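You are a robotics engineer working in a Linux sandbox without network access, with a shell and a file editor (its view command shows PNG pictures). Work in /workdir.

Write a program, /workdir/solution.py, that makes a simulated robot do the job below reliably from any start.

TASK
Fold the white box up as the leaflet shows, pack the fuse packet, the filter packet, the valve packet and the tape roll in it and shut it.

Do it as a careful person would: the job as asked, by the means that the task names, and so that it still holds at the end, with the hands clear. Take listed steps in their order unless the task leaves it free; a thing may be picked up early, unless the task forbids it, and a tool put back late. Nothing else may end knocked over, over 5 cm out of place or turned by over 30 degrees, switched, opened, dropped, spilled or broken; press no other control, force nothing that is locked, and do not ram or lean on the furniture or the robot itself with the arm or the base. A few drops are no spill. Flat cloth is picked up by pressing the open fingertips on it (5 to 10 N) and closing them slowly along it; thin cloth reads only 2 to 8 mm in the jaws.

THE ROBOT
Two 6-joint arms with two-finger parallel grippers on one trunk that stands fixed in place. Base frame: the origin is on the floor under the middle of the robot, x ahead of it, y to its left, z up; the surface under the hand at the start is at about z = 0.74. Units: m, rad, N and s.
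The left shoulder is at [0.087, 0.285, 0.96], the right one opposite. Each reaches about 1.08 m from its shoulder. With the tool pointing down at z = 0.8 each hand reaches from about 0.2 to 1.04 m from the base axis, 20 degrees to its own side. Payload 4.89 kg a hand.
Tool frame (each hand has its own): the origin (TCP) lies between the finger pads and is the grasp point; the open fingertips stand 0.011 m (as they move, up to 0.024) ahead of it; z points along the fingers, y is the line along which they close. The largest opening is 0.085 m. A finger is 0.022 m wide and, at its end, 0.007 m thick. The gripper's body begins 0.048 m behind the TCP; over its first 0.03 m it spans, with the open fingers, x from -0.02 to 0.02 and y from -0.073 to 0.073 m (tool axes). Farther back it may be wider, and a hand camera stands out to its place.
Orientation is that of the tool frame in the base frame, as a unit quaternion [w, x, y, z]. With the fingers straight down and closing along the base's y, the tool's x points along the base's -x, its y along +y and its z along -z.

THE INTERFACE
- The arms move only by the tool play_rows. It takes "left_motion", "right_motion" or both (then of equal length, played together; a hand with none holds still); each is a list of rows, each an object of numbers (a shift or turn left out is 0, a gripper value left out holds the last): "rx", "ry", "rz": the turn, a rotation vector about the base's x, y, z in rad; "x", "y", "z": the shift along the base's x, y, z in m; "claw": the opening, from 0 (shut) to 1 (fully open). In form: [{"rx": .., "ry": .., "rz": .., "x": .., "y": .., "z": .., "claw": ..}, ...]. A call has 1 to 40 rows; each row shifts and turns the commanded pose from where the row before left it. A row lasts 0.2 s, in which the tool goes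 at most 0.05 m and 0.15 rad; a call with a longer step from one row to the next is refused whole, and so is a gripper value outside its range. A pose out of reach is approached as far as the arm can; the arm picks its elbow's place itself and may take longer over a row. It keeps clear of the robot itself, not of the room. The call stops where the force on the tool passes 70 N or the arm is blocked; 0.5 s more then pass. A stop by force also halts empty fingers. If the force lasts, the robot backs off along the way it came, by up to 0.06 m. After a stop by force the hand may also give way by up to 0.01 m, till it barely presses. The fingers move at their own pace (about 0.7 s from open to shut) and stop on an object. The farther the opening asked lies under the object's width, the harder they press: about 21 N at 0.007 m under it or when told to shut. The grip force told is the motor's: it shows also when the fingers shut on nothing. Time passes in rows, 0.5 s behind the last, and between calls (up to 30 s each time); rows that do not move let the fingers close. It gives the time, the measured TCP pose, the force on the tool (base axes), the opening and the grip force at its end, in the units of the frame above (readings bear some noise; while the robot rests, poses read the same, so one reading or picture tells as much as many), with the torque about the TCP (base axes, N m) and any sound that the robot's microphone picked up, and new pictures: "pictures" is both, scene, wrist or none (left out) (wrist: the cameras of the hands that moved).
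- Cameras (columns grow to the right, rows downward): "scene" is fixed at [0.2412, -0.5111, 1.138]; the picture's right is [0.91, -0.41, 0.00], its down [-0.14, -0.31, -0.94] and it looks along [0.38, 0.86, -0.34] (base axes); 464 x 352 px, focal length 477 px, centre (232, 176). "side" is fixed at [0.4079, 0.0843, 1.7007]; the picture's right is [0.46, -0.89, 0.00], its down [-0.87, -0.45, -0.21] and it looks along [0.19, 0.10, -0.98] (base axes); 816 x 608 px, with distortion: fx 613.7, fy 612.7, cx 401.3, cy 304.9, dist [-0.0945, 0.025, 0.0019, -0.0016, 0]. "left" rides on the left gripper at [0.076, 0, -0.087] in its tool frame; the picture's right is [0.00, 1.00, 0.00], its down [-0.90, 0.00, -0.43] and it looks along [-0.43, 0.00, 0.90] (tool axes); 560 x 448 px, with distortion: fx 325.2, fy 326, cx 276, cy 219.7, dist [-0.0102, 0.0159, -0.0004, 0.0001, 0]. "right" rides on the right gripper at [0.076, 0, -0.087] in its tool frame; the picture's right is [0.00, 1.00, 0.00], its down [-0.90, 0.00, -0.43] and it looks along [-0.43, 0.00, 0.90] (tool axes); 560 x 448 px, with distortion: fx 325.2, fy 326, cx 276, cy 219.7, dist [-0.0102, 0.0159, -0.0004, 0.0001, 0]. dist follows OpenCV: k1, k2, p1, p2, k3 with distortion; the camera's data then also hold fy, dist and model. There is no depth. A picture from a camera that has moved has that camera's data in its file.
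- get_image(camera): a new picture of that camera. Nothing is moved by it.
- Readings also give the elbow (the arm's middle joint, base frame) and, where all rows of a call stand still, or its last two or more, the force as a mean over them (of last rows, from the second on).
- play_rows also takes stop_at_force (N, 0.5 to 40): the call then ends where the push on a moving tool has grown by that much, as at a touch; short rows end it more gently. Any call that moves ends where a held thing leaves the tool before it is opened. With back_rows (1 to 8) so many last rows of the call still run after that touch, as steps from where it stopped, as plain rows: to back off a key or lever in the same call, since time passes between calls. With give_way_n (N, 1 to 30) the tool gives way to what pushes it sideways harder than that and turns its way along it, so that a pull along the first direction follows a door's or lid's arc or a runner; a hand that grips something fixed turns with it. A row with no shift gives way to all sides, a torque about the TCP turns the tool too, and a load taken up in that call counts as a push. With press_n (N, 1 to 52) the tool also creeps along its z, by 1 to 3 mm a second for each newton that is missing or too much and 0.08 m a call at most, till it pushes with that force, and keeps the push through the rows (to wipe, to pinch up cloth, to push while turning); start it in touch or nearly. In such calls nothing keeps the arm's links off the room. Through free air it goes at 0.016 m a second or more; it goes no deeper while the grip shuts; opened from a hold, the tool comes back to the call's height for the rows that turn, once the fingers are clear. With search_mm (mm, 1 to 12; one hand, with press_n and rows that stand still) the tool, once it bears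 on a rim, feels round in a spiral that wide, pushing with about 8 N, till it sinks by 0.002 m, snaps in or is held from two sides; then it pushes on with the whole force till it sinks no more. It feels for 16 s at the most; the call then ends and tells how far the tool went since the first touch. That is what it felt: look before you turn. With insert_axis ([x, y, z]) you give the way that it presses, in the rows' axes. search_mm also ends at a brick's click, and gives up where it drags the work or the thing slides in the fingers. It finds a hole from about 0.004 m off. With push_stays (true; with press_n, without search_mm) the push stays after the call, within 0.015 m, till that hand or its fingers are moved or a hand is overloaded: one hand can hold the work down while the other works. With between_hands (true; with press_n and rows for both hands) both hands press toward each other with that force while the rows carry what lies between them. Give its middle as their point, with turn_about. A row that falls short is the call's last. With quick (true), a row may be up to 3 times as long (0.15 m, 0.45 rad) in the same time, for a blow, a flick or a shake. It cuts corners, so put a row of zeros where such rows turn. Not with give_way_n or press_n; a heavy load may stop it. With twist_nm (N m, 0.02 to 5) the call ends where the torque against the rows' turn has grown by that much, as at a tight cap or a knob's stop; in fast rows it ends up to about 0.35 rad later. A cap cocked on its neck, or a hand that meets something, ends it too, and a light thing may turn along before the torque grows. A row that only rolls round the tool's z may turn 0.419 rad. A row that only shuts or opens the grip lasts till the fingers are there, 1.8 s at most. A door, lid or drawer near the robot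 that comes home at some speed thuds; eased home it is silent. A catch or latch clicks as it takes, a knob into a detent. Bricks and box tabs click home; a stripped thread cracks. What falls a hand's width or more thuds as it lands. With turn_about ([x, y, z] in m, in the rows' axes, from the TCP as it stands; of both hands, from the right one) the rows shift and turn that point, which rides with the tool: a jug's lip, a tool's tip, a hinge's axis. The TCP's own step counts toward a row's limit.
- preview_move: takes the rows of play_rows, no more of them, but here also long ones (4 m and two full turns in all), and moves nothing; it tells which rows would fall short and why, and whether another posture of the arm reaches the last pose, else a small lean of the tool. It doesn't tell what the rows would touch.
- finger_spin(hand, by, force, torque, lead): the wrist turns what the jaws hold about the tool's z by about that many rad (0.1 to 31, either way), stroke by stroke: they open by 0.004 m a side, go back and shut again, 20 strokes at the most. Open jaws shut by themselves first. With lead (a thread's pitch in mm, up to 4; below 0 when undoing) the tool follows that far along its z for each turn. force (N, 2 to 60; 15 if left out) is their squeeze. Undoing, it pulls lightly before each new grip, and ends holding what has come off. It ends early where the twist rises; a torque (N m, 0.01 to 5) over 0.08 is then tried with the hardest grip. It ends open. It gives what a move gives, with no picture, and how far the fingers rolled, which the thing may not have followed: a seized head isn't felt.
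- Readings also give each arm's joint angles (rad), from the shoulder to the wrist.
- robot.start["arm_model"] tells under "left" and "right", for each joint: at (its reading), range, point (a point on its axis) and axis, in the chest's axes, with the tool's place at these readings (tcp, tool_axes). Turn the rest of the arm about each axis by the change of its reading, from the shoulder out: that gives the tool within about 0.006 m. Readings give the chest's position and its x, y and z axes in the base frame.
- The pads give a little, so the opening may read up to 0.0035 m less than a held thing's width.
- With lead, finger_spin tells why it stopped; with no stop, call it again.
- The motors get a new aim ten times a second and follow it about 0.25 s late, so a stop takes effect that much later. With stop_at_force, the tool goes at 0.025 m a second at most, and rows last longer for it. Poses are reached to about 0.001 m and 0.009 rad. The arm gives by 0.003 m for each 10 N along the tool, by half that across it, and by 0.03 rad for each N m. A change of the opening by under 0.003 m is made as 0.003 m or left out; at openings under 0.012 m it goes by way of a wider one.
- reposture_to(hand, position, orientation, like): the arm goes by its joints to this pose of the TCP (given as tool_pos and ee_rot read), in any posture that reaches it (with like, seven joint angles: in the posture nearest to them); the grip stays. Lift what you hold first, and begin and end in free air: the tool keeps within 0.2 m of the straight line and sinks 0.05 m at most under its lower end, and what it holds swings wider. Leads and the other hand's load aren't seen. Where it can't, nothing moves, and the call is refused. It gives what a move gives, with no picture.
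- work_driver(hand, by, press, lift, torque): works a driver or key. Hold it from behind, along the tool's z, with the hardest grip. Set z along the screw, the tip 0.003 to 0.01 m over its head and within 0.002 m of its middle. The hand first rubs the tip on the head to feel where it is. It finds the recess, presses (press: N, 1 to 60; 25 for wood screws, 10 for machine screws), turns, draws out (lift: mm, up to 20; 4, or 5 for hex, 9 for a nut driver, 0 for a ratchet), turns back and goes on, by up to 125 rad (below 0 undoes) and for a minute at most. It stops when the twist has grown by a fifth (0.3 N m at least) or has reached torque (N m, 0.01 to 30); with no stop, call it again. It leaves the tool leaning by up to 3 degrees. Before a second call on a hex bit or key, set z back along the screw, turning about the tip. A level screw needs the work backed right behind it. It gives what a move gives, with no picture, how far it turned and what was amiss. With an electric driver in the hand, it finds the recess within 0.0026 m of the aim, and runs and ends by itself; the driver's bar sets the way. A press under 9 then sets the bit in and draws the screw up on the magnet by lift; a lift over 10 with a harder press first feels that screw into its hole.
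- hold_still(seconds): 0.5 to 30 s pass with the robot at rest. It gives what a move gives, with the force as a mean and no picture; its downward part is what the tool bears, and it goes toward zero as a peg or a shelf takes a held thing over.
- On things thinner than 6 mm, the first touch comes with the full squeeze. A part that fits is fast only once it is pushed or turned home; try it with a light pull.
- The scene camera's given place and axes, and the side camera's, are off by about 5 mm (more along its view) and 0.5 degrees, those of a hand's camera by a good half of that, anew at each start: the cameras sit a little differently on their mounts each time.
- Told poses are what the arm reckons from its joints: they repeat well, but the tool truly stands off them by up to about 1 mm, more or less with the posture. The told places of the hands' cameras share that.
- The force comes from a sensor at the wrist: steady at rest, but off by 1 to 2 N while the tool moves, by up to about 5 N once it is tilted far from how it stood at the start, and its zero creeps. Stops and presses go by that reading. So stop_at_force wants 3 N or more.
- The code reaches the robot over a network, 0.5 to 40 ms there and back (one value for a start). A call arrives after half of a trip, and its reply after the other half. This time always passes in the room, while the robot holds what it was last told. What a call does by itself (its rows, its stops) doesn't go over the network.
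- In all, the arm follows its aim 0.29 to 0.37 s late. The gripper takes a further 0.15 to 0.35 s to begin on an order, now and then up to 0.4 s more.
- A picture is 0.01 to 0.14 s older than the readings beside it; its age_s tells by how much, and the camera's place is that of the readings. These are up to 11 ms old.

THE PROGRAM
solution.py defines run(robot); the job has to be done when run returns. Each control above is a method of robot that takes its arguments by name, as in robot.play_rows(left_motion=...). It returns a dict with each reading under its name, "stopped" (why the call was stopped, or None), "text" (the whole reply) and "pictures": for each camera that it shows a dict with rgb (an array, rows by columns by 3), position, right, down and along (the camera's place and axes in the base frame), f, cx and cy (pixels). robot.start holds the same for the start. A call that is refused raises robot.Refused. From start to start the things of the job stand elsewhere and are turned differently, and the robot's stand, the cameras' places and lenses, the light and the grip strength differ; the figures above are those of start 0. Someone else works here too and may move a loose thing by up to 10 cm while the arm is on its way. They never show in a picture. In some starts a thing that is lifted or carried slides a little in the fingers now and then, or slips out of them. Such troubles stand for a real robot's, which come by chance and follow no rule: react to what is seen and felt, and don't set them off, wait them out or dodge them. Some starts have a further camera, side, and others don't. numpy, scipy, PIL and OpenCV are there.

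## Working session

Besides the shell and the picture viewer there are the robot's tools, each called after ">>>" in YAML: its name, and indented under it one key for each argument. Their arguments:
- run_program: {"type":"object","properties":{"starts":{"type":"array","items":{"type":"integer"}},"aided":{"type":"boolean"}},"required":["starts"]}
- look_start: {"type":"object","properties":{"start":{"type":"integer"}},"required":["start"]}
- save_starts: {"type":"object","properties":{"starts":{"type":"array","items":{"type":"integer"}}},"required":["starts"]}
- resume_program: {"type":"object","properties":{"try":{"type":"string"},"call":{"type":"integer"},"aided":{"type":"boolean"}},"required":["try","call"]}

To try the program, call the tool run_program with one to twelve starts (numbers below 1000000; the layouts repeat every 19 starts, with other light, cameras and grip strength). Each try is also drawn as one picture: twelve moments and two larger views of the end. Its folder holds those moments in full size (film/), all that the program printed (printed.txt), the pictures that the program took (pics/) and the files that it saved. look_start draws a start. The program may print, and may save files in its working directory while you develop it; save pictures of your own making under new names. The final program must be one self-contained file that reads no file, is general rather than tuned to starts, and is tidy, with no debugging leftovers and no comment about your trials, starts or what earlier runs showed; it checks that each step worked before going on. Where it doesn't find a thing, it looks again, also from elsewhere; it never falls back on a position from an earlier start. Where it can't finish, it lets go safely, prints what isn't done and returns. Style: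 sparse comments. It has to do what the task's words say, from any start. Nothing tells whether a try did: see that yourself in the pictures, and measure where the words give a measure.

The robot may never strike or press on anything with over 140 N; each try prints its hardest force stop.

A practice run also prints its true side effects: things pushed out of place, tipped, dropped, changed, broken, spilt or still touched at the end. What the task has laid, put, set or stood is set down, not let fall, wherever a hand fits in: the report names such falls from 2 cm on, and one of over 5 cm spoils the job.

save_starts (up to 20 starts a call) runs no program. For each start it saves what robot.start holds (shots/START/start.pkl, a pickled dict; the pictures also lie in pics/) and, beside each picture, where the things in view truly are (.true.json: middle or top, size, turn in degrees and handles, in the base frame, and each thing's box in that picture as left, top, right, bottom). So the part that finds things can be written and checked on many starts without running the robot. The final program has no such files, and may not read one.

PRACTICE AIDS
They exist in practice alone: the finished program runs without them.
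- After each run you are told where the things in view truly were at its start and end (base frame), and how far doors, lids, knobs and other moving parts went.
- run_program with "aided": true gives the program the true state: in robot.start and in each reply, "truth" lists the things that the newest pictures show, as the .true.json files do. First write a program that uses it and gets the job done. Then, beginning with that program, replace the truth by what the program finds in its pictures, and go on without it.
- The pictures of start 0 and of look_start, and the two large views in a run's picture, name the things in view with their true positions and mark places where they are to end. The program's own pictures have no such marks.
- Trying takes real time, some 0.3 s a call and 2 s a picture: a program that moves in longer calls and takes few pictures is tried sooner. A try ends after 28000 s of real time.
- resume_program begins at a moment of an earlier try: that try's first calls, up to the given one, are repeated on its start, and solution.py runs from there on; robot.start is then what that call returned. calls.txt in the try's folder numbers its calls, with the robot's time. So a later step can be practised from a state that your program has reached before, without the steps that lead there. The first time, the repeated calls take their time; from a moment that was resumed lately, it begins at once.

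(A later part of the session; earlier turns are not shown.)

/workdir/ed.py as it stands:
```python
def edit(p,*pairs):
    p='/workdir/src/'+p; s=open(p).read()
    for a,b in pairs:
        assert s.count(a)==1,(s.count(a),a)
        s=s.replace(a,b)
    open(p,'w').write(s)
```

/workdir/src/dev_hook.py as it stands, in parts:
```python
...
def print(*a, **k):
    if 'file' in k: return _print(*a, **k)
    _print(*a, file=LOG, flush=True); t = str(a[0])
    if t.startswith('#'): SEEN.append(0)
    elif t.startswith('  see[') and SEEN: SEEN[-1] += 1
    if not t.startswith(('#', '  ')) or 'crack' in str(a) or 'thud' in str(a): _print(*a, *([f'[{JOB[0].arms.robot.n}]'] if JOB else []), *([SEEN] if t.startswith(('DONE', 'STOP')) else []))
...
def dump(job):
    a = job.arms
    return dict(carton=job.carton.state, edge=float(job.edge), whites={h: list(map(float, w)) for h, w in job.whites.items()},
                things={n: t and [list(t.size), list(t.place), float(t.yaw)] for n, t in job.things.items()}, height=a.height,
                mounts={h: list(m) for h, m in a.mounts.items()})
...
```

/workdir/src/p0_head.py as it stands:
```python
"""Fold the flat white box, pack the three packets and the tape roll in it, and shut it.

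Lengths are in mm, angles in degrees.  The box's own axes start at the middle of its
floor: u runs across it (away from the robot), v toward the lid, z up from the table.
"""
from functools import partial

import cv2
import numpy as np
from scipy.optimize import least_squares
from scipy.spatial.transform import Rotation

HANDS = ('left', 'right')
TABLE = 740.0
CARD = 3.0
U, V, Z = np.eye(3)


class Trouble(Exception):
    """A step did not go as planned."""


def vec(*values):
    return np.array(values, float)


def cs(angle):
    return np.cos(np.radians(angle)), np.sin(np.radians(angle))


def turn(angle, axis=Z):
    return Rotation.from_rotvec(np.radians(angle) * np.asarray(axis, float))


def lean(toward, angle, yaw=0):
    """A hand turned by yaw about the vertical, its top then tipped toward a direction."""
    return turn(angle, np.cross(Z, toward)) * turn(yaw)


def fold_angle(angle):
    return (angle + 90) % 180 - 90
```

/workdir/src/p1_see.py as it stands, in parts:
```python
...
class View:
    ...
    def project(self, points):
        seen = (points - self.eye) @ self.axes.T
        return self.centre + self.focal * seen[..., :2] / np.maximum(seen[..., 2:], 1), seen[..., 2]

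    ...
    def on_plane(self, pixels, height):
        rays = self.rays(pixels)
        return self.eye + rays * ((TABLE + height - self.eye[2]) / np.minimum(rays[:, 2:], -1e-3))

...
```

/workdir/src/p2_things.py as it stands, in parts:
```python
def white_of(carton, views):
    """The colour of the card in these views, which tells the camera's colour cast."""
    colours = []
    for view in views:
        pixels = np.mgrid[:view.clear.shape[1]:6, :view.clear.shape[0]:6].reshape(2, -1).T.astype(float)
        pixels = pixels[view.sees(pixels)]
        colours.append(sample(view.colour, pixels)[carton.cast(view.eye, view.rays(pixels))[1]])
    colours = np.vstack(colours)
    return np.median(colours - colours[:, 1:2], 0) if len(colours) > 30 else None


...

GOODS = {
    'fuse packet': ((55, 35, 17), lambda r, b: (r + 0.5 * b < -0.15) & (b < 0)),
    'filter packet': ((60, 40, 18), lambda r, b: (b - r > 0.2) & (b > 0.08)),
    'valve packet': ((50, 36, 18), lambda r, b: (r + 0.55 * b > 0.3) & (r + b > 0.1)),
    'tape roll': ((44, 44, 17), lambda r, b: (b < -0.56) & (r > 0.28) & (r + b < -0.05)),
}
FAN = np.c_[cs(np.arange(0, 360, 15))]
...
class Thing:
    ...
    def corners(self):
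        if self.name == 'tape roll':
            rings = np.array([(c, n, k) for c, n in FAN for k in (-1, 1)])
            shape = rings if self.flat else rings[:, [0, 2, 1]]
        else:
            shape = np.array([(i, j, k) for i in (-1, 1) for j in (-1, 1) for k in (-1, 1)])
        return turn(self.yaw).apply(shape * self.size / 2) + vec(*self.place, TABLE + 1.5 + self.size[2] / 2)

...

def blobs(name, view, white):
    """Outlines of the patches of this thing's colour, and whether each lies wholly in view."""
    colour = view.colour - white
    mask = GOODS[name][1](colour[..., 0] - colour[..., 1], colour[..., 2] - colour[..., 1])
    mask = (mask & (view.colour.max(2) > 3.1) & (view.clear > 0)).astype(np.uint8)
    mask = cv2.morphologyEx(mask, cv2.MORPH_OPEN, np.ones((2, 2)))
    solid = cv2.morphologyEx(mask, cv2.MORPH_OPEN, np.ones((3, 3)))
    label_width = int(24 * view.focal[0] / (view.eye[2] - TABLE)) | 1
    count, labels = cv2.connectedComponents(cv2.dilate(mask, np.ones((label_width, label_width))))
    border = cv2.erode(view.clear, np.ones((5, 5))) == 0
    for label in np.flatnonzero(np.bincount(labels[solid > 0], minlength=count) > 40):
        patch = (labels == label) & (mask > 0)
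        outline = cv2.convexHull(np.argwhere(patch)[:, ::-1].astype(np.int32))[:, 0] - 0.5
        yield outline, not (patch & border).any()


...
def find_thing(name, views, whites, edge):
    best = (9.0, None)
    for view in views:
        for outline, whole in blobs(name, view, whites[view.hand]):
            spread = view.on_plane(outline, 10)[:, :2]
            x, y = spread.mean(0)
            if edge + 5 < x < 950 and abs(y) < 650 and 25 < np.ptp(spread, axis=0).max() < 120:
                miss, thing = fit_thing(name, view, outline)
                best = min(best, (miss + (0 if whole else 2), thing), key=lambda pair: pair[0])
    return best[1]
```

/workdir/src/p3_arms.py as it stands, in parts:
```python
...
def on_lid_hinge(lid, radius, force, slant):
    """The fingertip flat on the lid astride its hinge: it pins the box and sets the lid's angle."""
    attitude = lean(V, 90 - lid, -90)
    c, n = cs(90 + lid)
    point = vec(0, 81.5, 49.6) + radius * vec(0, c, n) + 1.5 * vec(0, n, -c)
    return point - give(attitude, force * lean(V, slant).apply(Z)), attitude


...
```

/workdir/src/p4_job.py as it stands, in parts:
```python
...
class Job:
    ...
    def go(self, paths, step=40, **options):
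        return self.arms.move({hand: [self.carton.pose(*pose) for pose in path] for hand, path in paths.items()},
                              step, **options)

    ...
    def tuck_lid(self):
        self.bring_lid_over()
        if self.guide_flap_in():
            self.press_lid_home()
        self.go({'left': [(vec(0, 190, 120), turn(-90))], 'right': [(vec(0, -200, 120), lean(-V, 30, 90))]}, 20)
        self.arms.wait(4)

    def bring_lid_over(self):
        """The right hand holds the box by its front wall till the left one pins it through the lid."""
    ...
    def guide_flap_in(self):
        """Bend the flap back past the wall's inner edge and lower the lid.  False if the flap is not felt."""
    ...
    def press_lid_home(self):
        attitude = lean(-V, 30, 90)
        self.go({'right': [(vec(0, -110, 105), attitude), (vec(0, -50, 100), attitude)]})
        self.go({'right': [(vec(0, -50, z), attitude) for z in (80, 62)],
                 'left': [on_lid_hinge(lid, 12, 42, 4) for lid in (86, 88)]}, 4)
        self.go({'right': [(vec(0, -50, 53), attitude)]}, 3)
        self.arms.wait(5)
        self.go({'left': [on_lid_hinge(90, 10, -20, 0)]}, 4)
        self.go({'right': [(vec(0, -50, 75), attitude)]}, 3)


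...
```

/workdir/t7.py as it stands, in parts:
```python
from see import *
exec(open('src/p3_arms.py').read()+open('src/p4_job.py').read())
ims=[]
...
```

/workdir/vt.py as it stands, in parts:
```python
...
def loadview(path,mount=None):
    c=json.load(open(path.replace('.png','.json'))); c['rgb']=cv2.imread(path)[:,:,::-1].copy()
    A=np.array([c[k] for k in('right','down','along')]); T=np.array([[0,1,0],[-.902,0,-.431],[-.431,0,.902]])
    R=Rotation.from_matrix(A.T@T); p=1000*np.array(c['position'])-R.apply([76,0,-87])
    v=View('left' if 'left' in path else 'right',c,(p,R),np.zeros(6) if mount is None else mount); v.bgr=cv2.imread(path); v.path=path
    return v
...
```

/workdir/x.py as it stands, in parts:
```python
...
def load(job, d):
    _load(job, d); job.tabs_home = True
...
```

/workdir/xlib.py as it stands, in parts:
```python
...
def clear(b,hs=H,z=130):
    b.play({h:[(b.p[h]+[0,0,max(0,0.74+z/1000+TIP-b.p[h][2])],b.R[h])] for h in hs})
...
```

>>> resume_program:
  try: "runs/062_start17"
  call: 294
  aided: true

```text
start 17: the program ran to its end; ended at 850 s after 30 calls; force stops 0; side effects: none; picture: runs/066_start17/film.png
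truly, at the start (base frame, m): white box middle [0.41, 0.055, 0.741], turned -17.0 degrees; fuse packet middle [0.651, 0.225, 0.748], turned 108.0 degrees; white box inside top [0.411, 0.057, 0.743], turned -17.0 degrees; filter packet middle [0.616, 0.136, 0.749], turned -94.0 degrees; valve packet middle [0.609, 0.409, 0.749], turned 175.0 degrees; tape roll middle [0.63, 0.005, 0.748], turned 67.0 degrees; heater bar middle [0.658, -0.21, 0.746], turned 0.0 degrees; drip tray middle [0.658, -0.255, 0.747], turned 0.0 degrees; oblong gasket middle [0.658, -0.315, 0.746], turned 0.0 degrees; white box right front ear middle [0.489, -0.082, 0.741], turned to -0.0 degrees (shut 90.0, open 0.0); white box right side middle [0.521, 0.021, 0.741], turned to 0.0 degrees (shut 90.0, open 0.0); dark lid middle [0.658, -0.402, 0.752], turned 0.0 degrees; white box lid flap middle [0.5, 0.344, 0.741], turned to 0.0 degrees (shut 90.0, open 0.0); white box wall top middle [0.371, -0.072, 0.741], turned to -0.0 degrees (shut 90.0, open 0.0); white box front wall middle [0.379, -0.046, 0.741], turned to -0.0 degrees (shut 90.0, open 0.0); white box inner wall middle [0.363, -0.098, 0.741], turned to 0.0 degrees (shut 90.0, open 0.0)
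truly, at the end (base frame, m): white box middle [0.394, -0.049, 0.741], turned 1.0 degrees; fuse packet middle [0.361, -0.017, 0.751], turned -89.0 degrees; filter packet middle [0.427, -0.017, 0.752], turned -89.0 degrees; white box wall top middle [0.395, -0.127, 0.79], turned to 78.2 degrees (shut 90.0, open 0.0); white box lid flap middle [0.395, -0.119, 0.777], turned to 89.0 degrees (shut 90.0, open 0.0); white box lid middle [0.394, -0.041, 0.793], turned to 90.1 degrees (shut 90.0, open 0.0); white box inner wall middle [0.395, -0.123, 0.767], turned to 100.8 degrees (shut 90.0, open 0.0); white box front wall middle [0.395, -0.13, 0.766], turned to 89.5 degrees (shut 90.0, open 0.0); white box right lid wing middle [0.479, -0.044, 0.775], turned to 95.3 degrees (shut 90.0, open 0.0); white box left lid wing middle [0.309, -0.046, 0.775], turned to 95.1 degrees (shut 90.0, open 0.0); white box right side middle [0.485, -0.047, 0.766], turned to 90.8 degrees (shut 90.0, open 0.0); white box left side middle [0.303, -0.05, 0.766], turned to 90.8 degrees (shut 90.0, open 0.0); white box back wall middle [0.393, 0.034, 0.766], turned to 87.2 degrees (shut 90.0, open 0.0); white box left back ear middle [0.329, 0.029, 0.765], turned to 89.4 degrees (shut 90.0, open 0.0); white box right back ear middle [0.457, 0.031, 0.765], turned to 89.4 degrees (shut 90.0, open 0.0); heater bar middle [0.658, -0.21, 0.746], turned 0.0 degrees
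truly, parts that move: white box right front ear turns from 90 (shut) to 0 (open) degrees: -0 at the start, -0 to 89.6 on the way, 89.6 at the end; white box right side turns from 90 (shut) to 0 (open) degrees: 0 at the start, 0 to 90.9 on the way, 90.8 at the end; white box lid flap turns from 90 (shut) to 0 (open) degrees: 0 at the start, 0 to 113.3 on the way, 89 at the end; white box wall top turns from 90 (shut) to 0 (open) degrees: -0 at the start, -0 to 78.3 on the way, 78.2 at the end; white box front wall turns from 90 (shut) to 0 (open) degrees: -0 at the start, -0 to 89.9 on the way, 89.5 at the end; white box inner wall turns from 90 (shut) to 0 (open) degrees: 0 at the start, 0 to 100.8 on the way, 100.8 at the end; white box lid turns from 90 (shut) to 0 (open) degrees: 0.2 at the start, 0.2 to 90.1 on the way, 90.1 at the end; white box left lid wing turns from 90 (shut) to 0 (open) degrees: 95.3 at the start, 95.1 to 95.3 on the way, 95.1 at the end
DONE 849.9 [324] [2]
```

```bash
cd /workdir; cat runs/066_start17/log.txt | cut -c1-200; python3 -c "
import cv2,numpy as np
p='runs/065_start17/pics/'
cv2.imwrite('v/m.jpg',np.hstack([cv2.imread(p+f) for f in ('396_right.png','397_right.png')]))"
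```

```text
#10 shut [294] t=766
  see[307] (395.4,-52.5,1.4) true(395,-54,1) bac=50/48 lid=33/33 fla=70/62 sup 0.82x372
  see[324] (394.7,-47.5,1.1) true(394,-49,1) bac=88/87 lid=90/90 fla=70/89 sup 0.94x431
DONE 849.9
```

View /workdir/v/m.jpg

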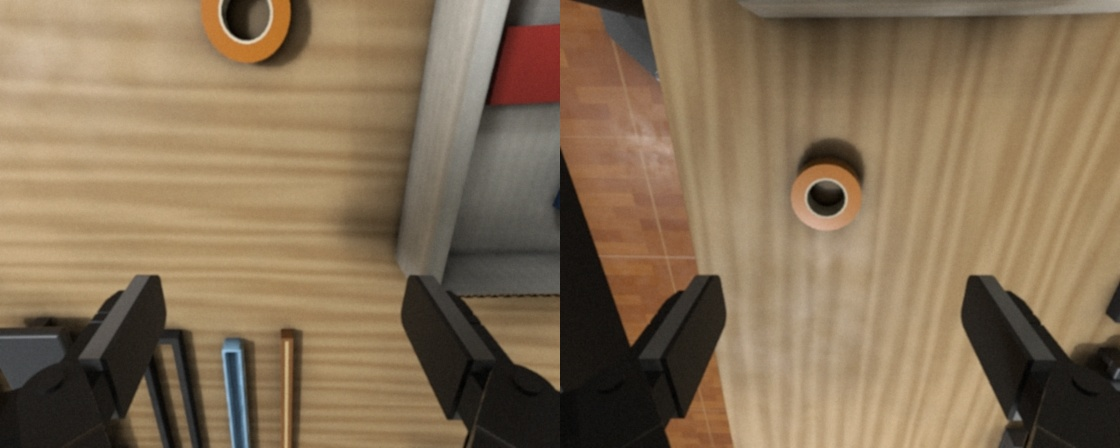

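```bash
cd /workdir; cat vt.py | head -40; for f in runs/05[68]*/log.txt runs/06[0-3]*/log.txt; do grep -A3 "#10" $f | grep see | tail -1 | grep -o "bac=[0-9]*\|lid=[0-9]*" | tr '\n' ' '; done; echo; cat runs/065_start17/pics/397_right.json | cut -c1-600; ls runs/06*/pics/*.png | wc -l;  ls runs/05[2-9]*/pics/*.png | wc -l; nproc
```

```text
import glob,json,time,sys
exec(open('src/p0_head.py').read()+open('src/p1_see.py').read()+open('src/p2_things.py').read())
np.set_printoptions(precision=2,suppress=True,linewidth=200)
DOWN=Rotation.from_matrix(np.diag([-1.,1,-1]))
def loadview(path,mount=None):
    c=json.load(open(path.replace('.png','.json'))); c['rgb']=cv2.imread(path)[:,:,::-1].copy()
    A=np.array([c[k] for k in('right','down','along')]); T=np.array([[0,1,0],[-.902,0,-.431],[-.431,0,.902]])
    R=Rotation.from_matrix(A.T@T); p=1000*np.array(c['position'])-R.apply([76,0,-87])
    v=View('left' if 'left' in path else 'right',c,(p,R),np.zeros(6) if mount is None else mount); v.bgr=cv2.imread(path); v.path=path
    return v
def draw(c,v,sc=1):
    im=(255*(np.clip(np.exp(v.colour[...,::-1])-4,0,255)/255)**.7).astype(np.uint8); im[v.clear==0]//=2
    im=cv2.resize(im,None,fx=sc,fy=sc,interpolation=cv2.INTER_CUBIC)
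    o,f,p,n=c.edges(v)
    if len(p):
        k=v.contrast(p,n,2)
        for q,g in zip(p,k): cv2.circle(im,tuple(np.round((q+.5)*sc-.5).astype(int)),1,(0,255,0) if g>.4 else (0,0,255),-1)
    return im
def sheet(ims,cols,name='v/m.jpg'):
    ims=list(ims)
    while len(ims)%cols: ims.append(ims[0]*0)
    cv2.imwrite(name,np.vstack([np.hstack(ims[i:i+cols]) for i in range(0,len(ims),cols)]),[1,92])
bac=89 lid=91 bac=89 lid=91 bac=89 lid=91 bac=89 lid=91 bac=89 lid=88 bac=89 lid=91 bac=89 lid=91 bac=89 lid=91 bac=89 lid=88 bac=89 lid=90 bac=89 lid=89 bac=89 lid=91 bac=89 lid=88 bac=89 lid=91 bac=89 lid=99 bac=89 lid=91 bac=89 lid=95 bac=89 lid=91 
{"position": [0.3476, -0.1553, 0.9522], "right": [0.9999, 0.0149, -0.0023], "down": [0.0145, -0.9059, 0.4234], "along": [0.0042, -0.4234, -0.906], "f": 325.2, "cx": 276.0, "cy": 219.7, "fy": 326.0, "dist": [-0.0102, 0.0159, -0.0004, 0.0001, 0], "model": "radial", "age_s": 0.046}
753
1315
2
```

```bash
cd /workdir; cat > tc.py <<'E'
exec(open('vt.py').read())
import os,pickle
out=[]
seen=set()
for d in sorted(glob.glob('runs/05[2-9]*')+glob.glob('runs/06*'),reverse=True):
    s=d.split('start')[1]
    if s in seen or not os.path.exists(d+'/steps.json'): continue
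    st=json.load(open(d+'/steps.json'))
    if '2' not in st or '0' not in st: continue
    seen.add(s)
    S=st['2']['state']; whites={h:vec(*w) for h,w in S['whites'].items()}
    P=sorted(glob.glob(d+'/pics/*.png')); P=[p for p in P if 'left' in p or 'right' in p]
    rec={n:[] for n in GOODS}; bg=[]
    for p in P[:14]+P[-14:]:
        v=loadview(p); col=v.colour-whites[v.hand]; m=np.zeros(v.clear.shape,np.uint8)
        for n in GOODS:
            t=find_thing(n,[v],whites,S['edge'])
            if t:
                c=t.corners(); cv2.fillConvexPoly(m,cv2.convexHull(v.project(c)[0].astype(np.int32)),1)
                k=np.zeros_like(m); cv2.fillConvexPoly(k,cv2.convexHull(v.project(c)[0].astype(np.int32)),1)
                k=cv2.erode(k,np.ones((7,7)))&v.clear
                if t.flat: rec[n].append(col[k>0][::5])
        px=np.argwhere((cv2.dilate(m,np.ones((15,15)))==0)&(v.clear>0))[::150]
        w=v.on_plane(px[:,::-1].astype(float),0); ok=(w[:,0]>S['edge']+20)&(w[:,0]<S['edge']+450)&(w[:,1]<550)&((w[:,1]>-140)|(w[:,0]<S['edge']+290))&(w[:,1]>-520)
        bg.append(col[px[ok,0],px[ok,1]])
    out.append((s,{n:np.vstack(r) for n,r in rec.items() if r},np.vstack(bg)))
pickle.dump(out,open('v/col.pkl','wb')); print([o[0] for o in out])
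E
time python3 tc.py
cat > tc2.py <<'E'
import pickle,numpy as np,cv2
out=pickle.load(open('v/col.pkl','rb'))
im=np.full((800,1000,3),255,np.uint8)
def put(c,colr):
    r=c[:,0]-c[:,1]; b=c[:,2]-c[:,1]; ok=c.max(1)>3.1
    x=np.clip(((r+.6)*450).astype(int),0,999)[ok]; y=np.clip(((.6-b)*320).astype(int),0,799)[ok]; im[y,x]=colr
for s,rec,bg in out:
    for n,c in zip(rec,((0,160,0),(255,0,0),(0,0,255),(0,150,255))): put(rec[n],c)
for s,rec,bg in out: put(bg,(60,60,60))
exec(open('vt.py').read())
S=json.load(open('runs/062_start17/steps.json'))['2']['state']
v=loadview('runs/065_start17/pics/397_right.png'); yy,xx=np.mgrid[:448,:560]; rr=np.hypot(xx-266,yy-196)
put((v.colour-vec(*S['whites']['right']))[(rr>23)&(rr<31)],(255,0,255))
for g in np.arange(-.5,1.6,.25): cv2.line(im,(int((g+.6)*450),0),(int((g+.6)*450),800),(200,200,200)); cv2.putText(im,f'{g:.2f}',(int((g+.6)*450),12),0,.4,(0,0,0))
for g in np.arange(-1.75,.6,.25): cv2.line(im,(0,int((.6-g)*320)),(1000,int((.6-g)*320)),(200,200,200)); cv2.putText(im,f'{g:.2f}',(0,int((.6-g)*320)),0,.4,(0,0,0))
cv2.imwrite('v/a.png',im)
E
python3 tc2.py
```

```text
['4', '18', '17', '1', '5', '16', '13', '11', '8', '7', '14', '12', '10', '9', '15', '6', '3', '2']
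real	0m58.491s
user	0m58.232s
sys	0m1.337s
```

View /workdir/v/a.png

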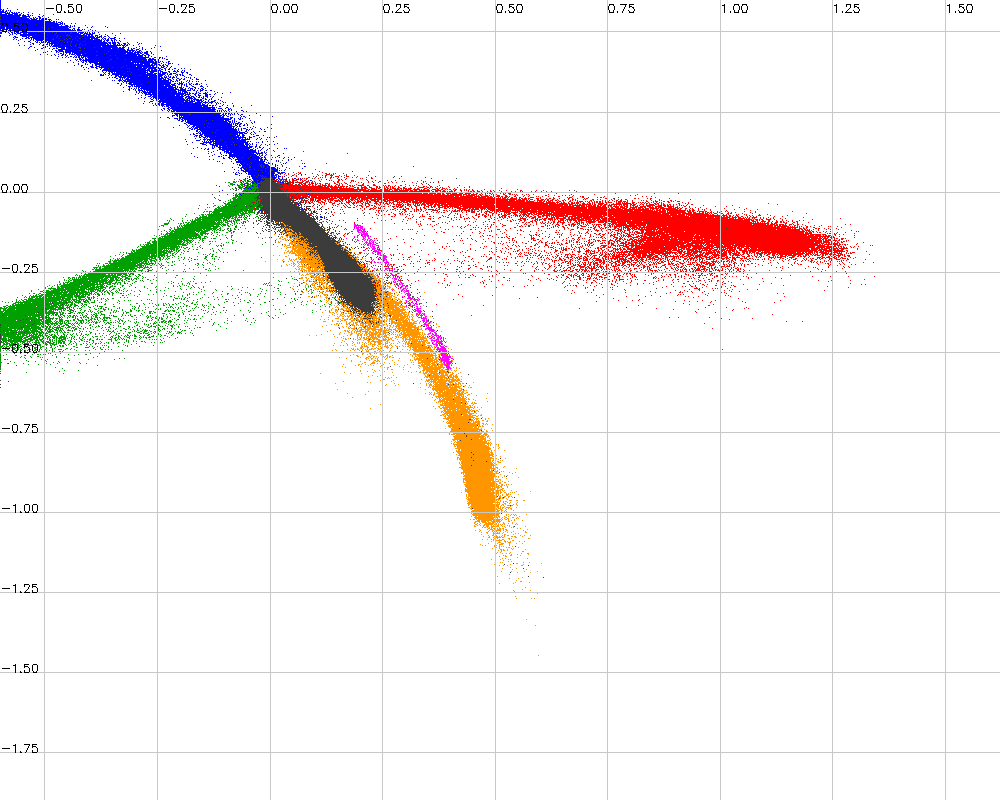

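```bash
cd /workdir; python3 - <<'E'
from ed import edit
edit('p2_things.py',
('''GOODS = {
''','''# Each one's size, and tests of its colour by the logs of red and blue over green; later tests allow for glare.
GOODS = {
'''),
('''(r > 0.28) & (r + b < -0.05)),
''','''(r > 0.28) & (r + b < -0.05),
                  lambda r, b: (b < -0.7 * r) & ((r > 0.29) | (r + 0.6 * b > 0.11))),
'''),
('''def blobs(name, view, white):
    """Outlines of the patches of this thing's colour, and whether each lies wholly in view."""''',
'''def blobs(test, view, white):
    """Outlines of the patches whose colour passes the test, and whether each lies wholly in view."""'''),
('''GOODS[name][1](colour''','''test(colour'''),
('''    for view in views:
        for outline, whole in blobs(name, view, whites[view.hand]):
''','''    for view, (lenient, test) in product(views, enumerate(GOODS[name][1:])):
        for outline, whole in blobs(test, view, whites[view.hand]):
'''),
('''                best = min(best, (miss + (0 if whole else 2), thing), key=lambda pair: pair[0])
''','''                if not lenient or whole and miss < 3:
                    best = min(best, (miss + 0.5 * lenient + 2 * (not whole), thing), key=lambda pair: pair[0])
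'''))
edit('p0_head.py',('''from functools import partial
''','''from functools import partial
from itertools import product
'''))
edit('p4_job.py',
('''        self.bring_lid_over()
        if self.guide_flap_in():
            self.press_lid_home()
''','''        if self.carton['back'] + self.carton['lid'] > 160:
            self.go({'left': [on_lid_hinge(86, 12, -150, 0)]}, opening=0, settle=3)
            self.go({'left': [on_lid_hinge(86, 12, -20, 0), on_lid_hinge(86, 12, 42, 4)]}, 5)
            self.press_lid_home()
        else:
            self.bring_lid_over()
            if self.guide_flap_in():
                self.press_lid_home()
'''),
('''        self.go({'right': [(vec(0, -110, 105), attitude), (vec(0, -50, 100), attitude)]})''',
 '''        self.go({'right': [(vec(0, -110, 105), attitude), (vec(0, -50, 100), attitude)]}, opening=0)'''))
E
cat > tc3.py <<'E'
exec(open('vt.py').read())
import os
T=GOODS['tape roll']
seen=set()
for d in sorted(glob.glob('runs/05[2-9]*')+glob.glob('runs/06*'),reverse=True):
    s=d.split('start')[1]
    if not os.path.exists(d+'/steps.json'): continue
    st=json.load(open(d+'/steps.json'))
    if (s in seen and '065' not in d) or not ('2' in st or '065' in d): continue
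    if '065' not in d: seen.add(s)
    S=st['2' if '2' in st else '9']['state']; whites={h:vec(*w) for h,w in S['whites'].items()}
    P=sorted(glob.glob(d+'/pics/*.png')); P=[p for p in P if 'left' in p or 'right' in p]
    for p in (P if '065' in d else P[:14]+P[-14:]):
        v=loadview(p)
        GOODS['tape roll']=T[:2]; a=find_thing('tape roll',[v],whites,S['edge'])
        GOODS['tape roll']=T; b=find_thing('tape roll',[v],whites,S['edge'])
        if (a is None)!=(b is None) or a and (np.abs(a.place-b.place).max()>1.5 or a.flat!=b.flat): print(p[5:],a and (a.place,a.flat),b and (b.place,b.flat))
E
python3 tc3.py
```

```text
065_start17/pics/397_right.png None (array([ 342.53, -229.35]), True)
065_start17/pics/399_right.png None (array([ 337.42, -226.02]), True)
065_start17/pics/400_left.png None (array([ 341.49, -234.14]), True)
065_start17/pics/414_left.png None (array([427.8 , -88.23]), True)
065_start17/pics/442_left.png None (array([426.95, -90.73]), True)
062_start4/pics/002_left.png (array([792.22, 168.63]), True) (array([788.7 , 169.79]), True)
062_start4/pics/005_left.png (array([790.86, 163.  ]), True) (array([788.88, 166.27]), True)
062_start4/pics/051_left.png (array([788.69, 170.31]), True) (array([786.97, 170.24]), True)
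062_start4/pics/348_left.png None (array([574.  , -86.83]), True)
062_start18/pics/352_left.png None (array([425.57, -79.53]), True)
062_start17/pics/344_left.png None (array([426.22, -93.54]), True)
062_start1/pics/356_left.png None (array([483.5 , -75.95]), True)
060_start5/pics/002_left.png (array([589.07,  17.87]), False) (array([588.83,   6.81]), True)
060_start5/pics/329_left.png None (array([425.32, -77.74]), True)
060_start16/pics/341_left.png None (array([436.81, -87.52]), True)
060_start13/pics/320_left.png None (array([482.24, -85.39]), True)
058_start8/pics/319_left.png None (array([466.14, -76.92]), True)
058_start7/pics/330_left.png None (array([416.01, -86.88]), True)
058_start14/pics/326_left.png None (array([427.79, -97.03]), True)
058_start12/pics/321_left.png None (array([419.65, -69.91]), True)
058_start10/pics/318_left.png None (array([473.69, -95.25]), True)
056_start9/pics/336_left.png None (array([421.05, -84.31]), True)
056_start15/pics/002_left.png None (array([521.08,  54.88]), True)
056_start15/pics/326_left.png None (array([422.42, -83.67]), True)
052_start3/pics/292_left.png None (array([482.53, -86.25]), True)
052_start3/pics/308_left.png None (array([ 480.11, -135.62]), True)
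052_start2/pics/293_left.png None (array([432.06, -91.98]), True)
```

```bash
cd /workdir && ls && cat mk2.sh && wc -l src/*.py
```

```text
__pycache__
dev.py
e1.py
e10.py
e11.py
e12.py
e13.py
e14.py
e15.py
e16.py
e17.py
e2.py
e3.py
e4.py
e5.py
e6.py
e7.py
e8.py
e9.py
ed.py
mk.sh
mk2.sh
mont.py
pics
pr.sh
runs
see.py
shots
solution.py
src
start0
t1.py
t2.py
t3.py
t4.py
t5.py
t6.py
t7.py
tc.py
tc2.py
tc3.py
tl.py
top.py
v
vt.py
x.py
xlib.py
#!/bin/bash
# mk2.sh            -> final
# mk2.sh dev LAST [RUNDIRPREFIX STEP]
cd /workdir; cat src/p0_head.py src/p1_see.py src/p2_things.py src/p3_arms.py src/p4_job.py > solution.py
if [ "$1" = dev ]; then
  cat src/dev_hook.py >> solution.py
  python3 - "$@" >> solution.py <<'P'
import sys,json,glob
a=sys.argv[1:]
print('LAST =',a[1] if len(a)>1 else 99)
if len(a)>2:
    d=sorted(glob.glob(f'runs/{a[2]}*'))[0]; r=json.load(open(d+'/steps.json'))[a[3]]
    print('RESUME =',repr(r)); sys.stderr.write(f"{d} call {r['call']}\n")
else: print('RESUME = None')
P
  [ -n "$EXTRA" ] && cat $EXTRA >> solution.py
fi
python3 -m py_compile solution.py
   88 src/dev_hook.py
   44 src/p0_head.py
  306 src/p1_see.py
  114 src/p2_things.py
  249 src/p3_arms.py
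  588 src/p4_job.py
 1389 total
```

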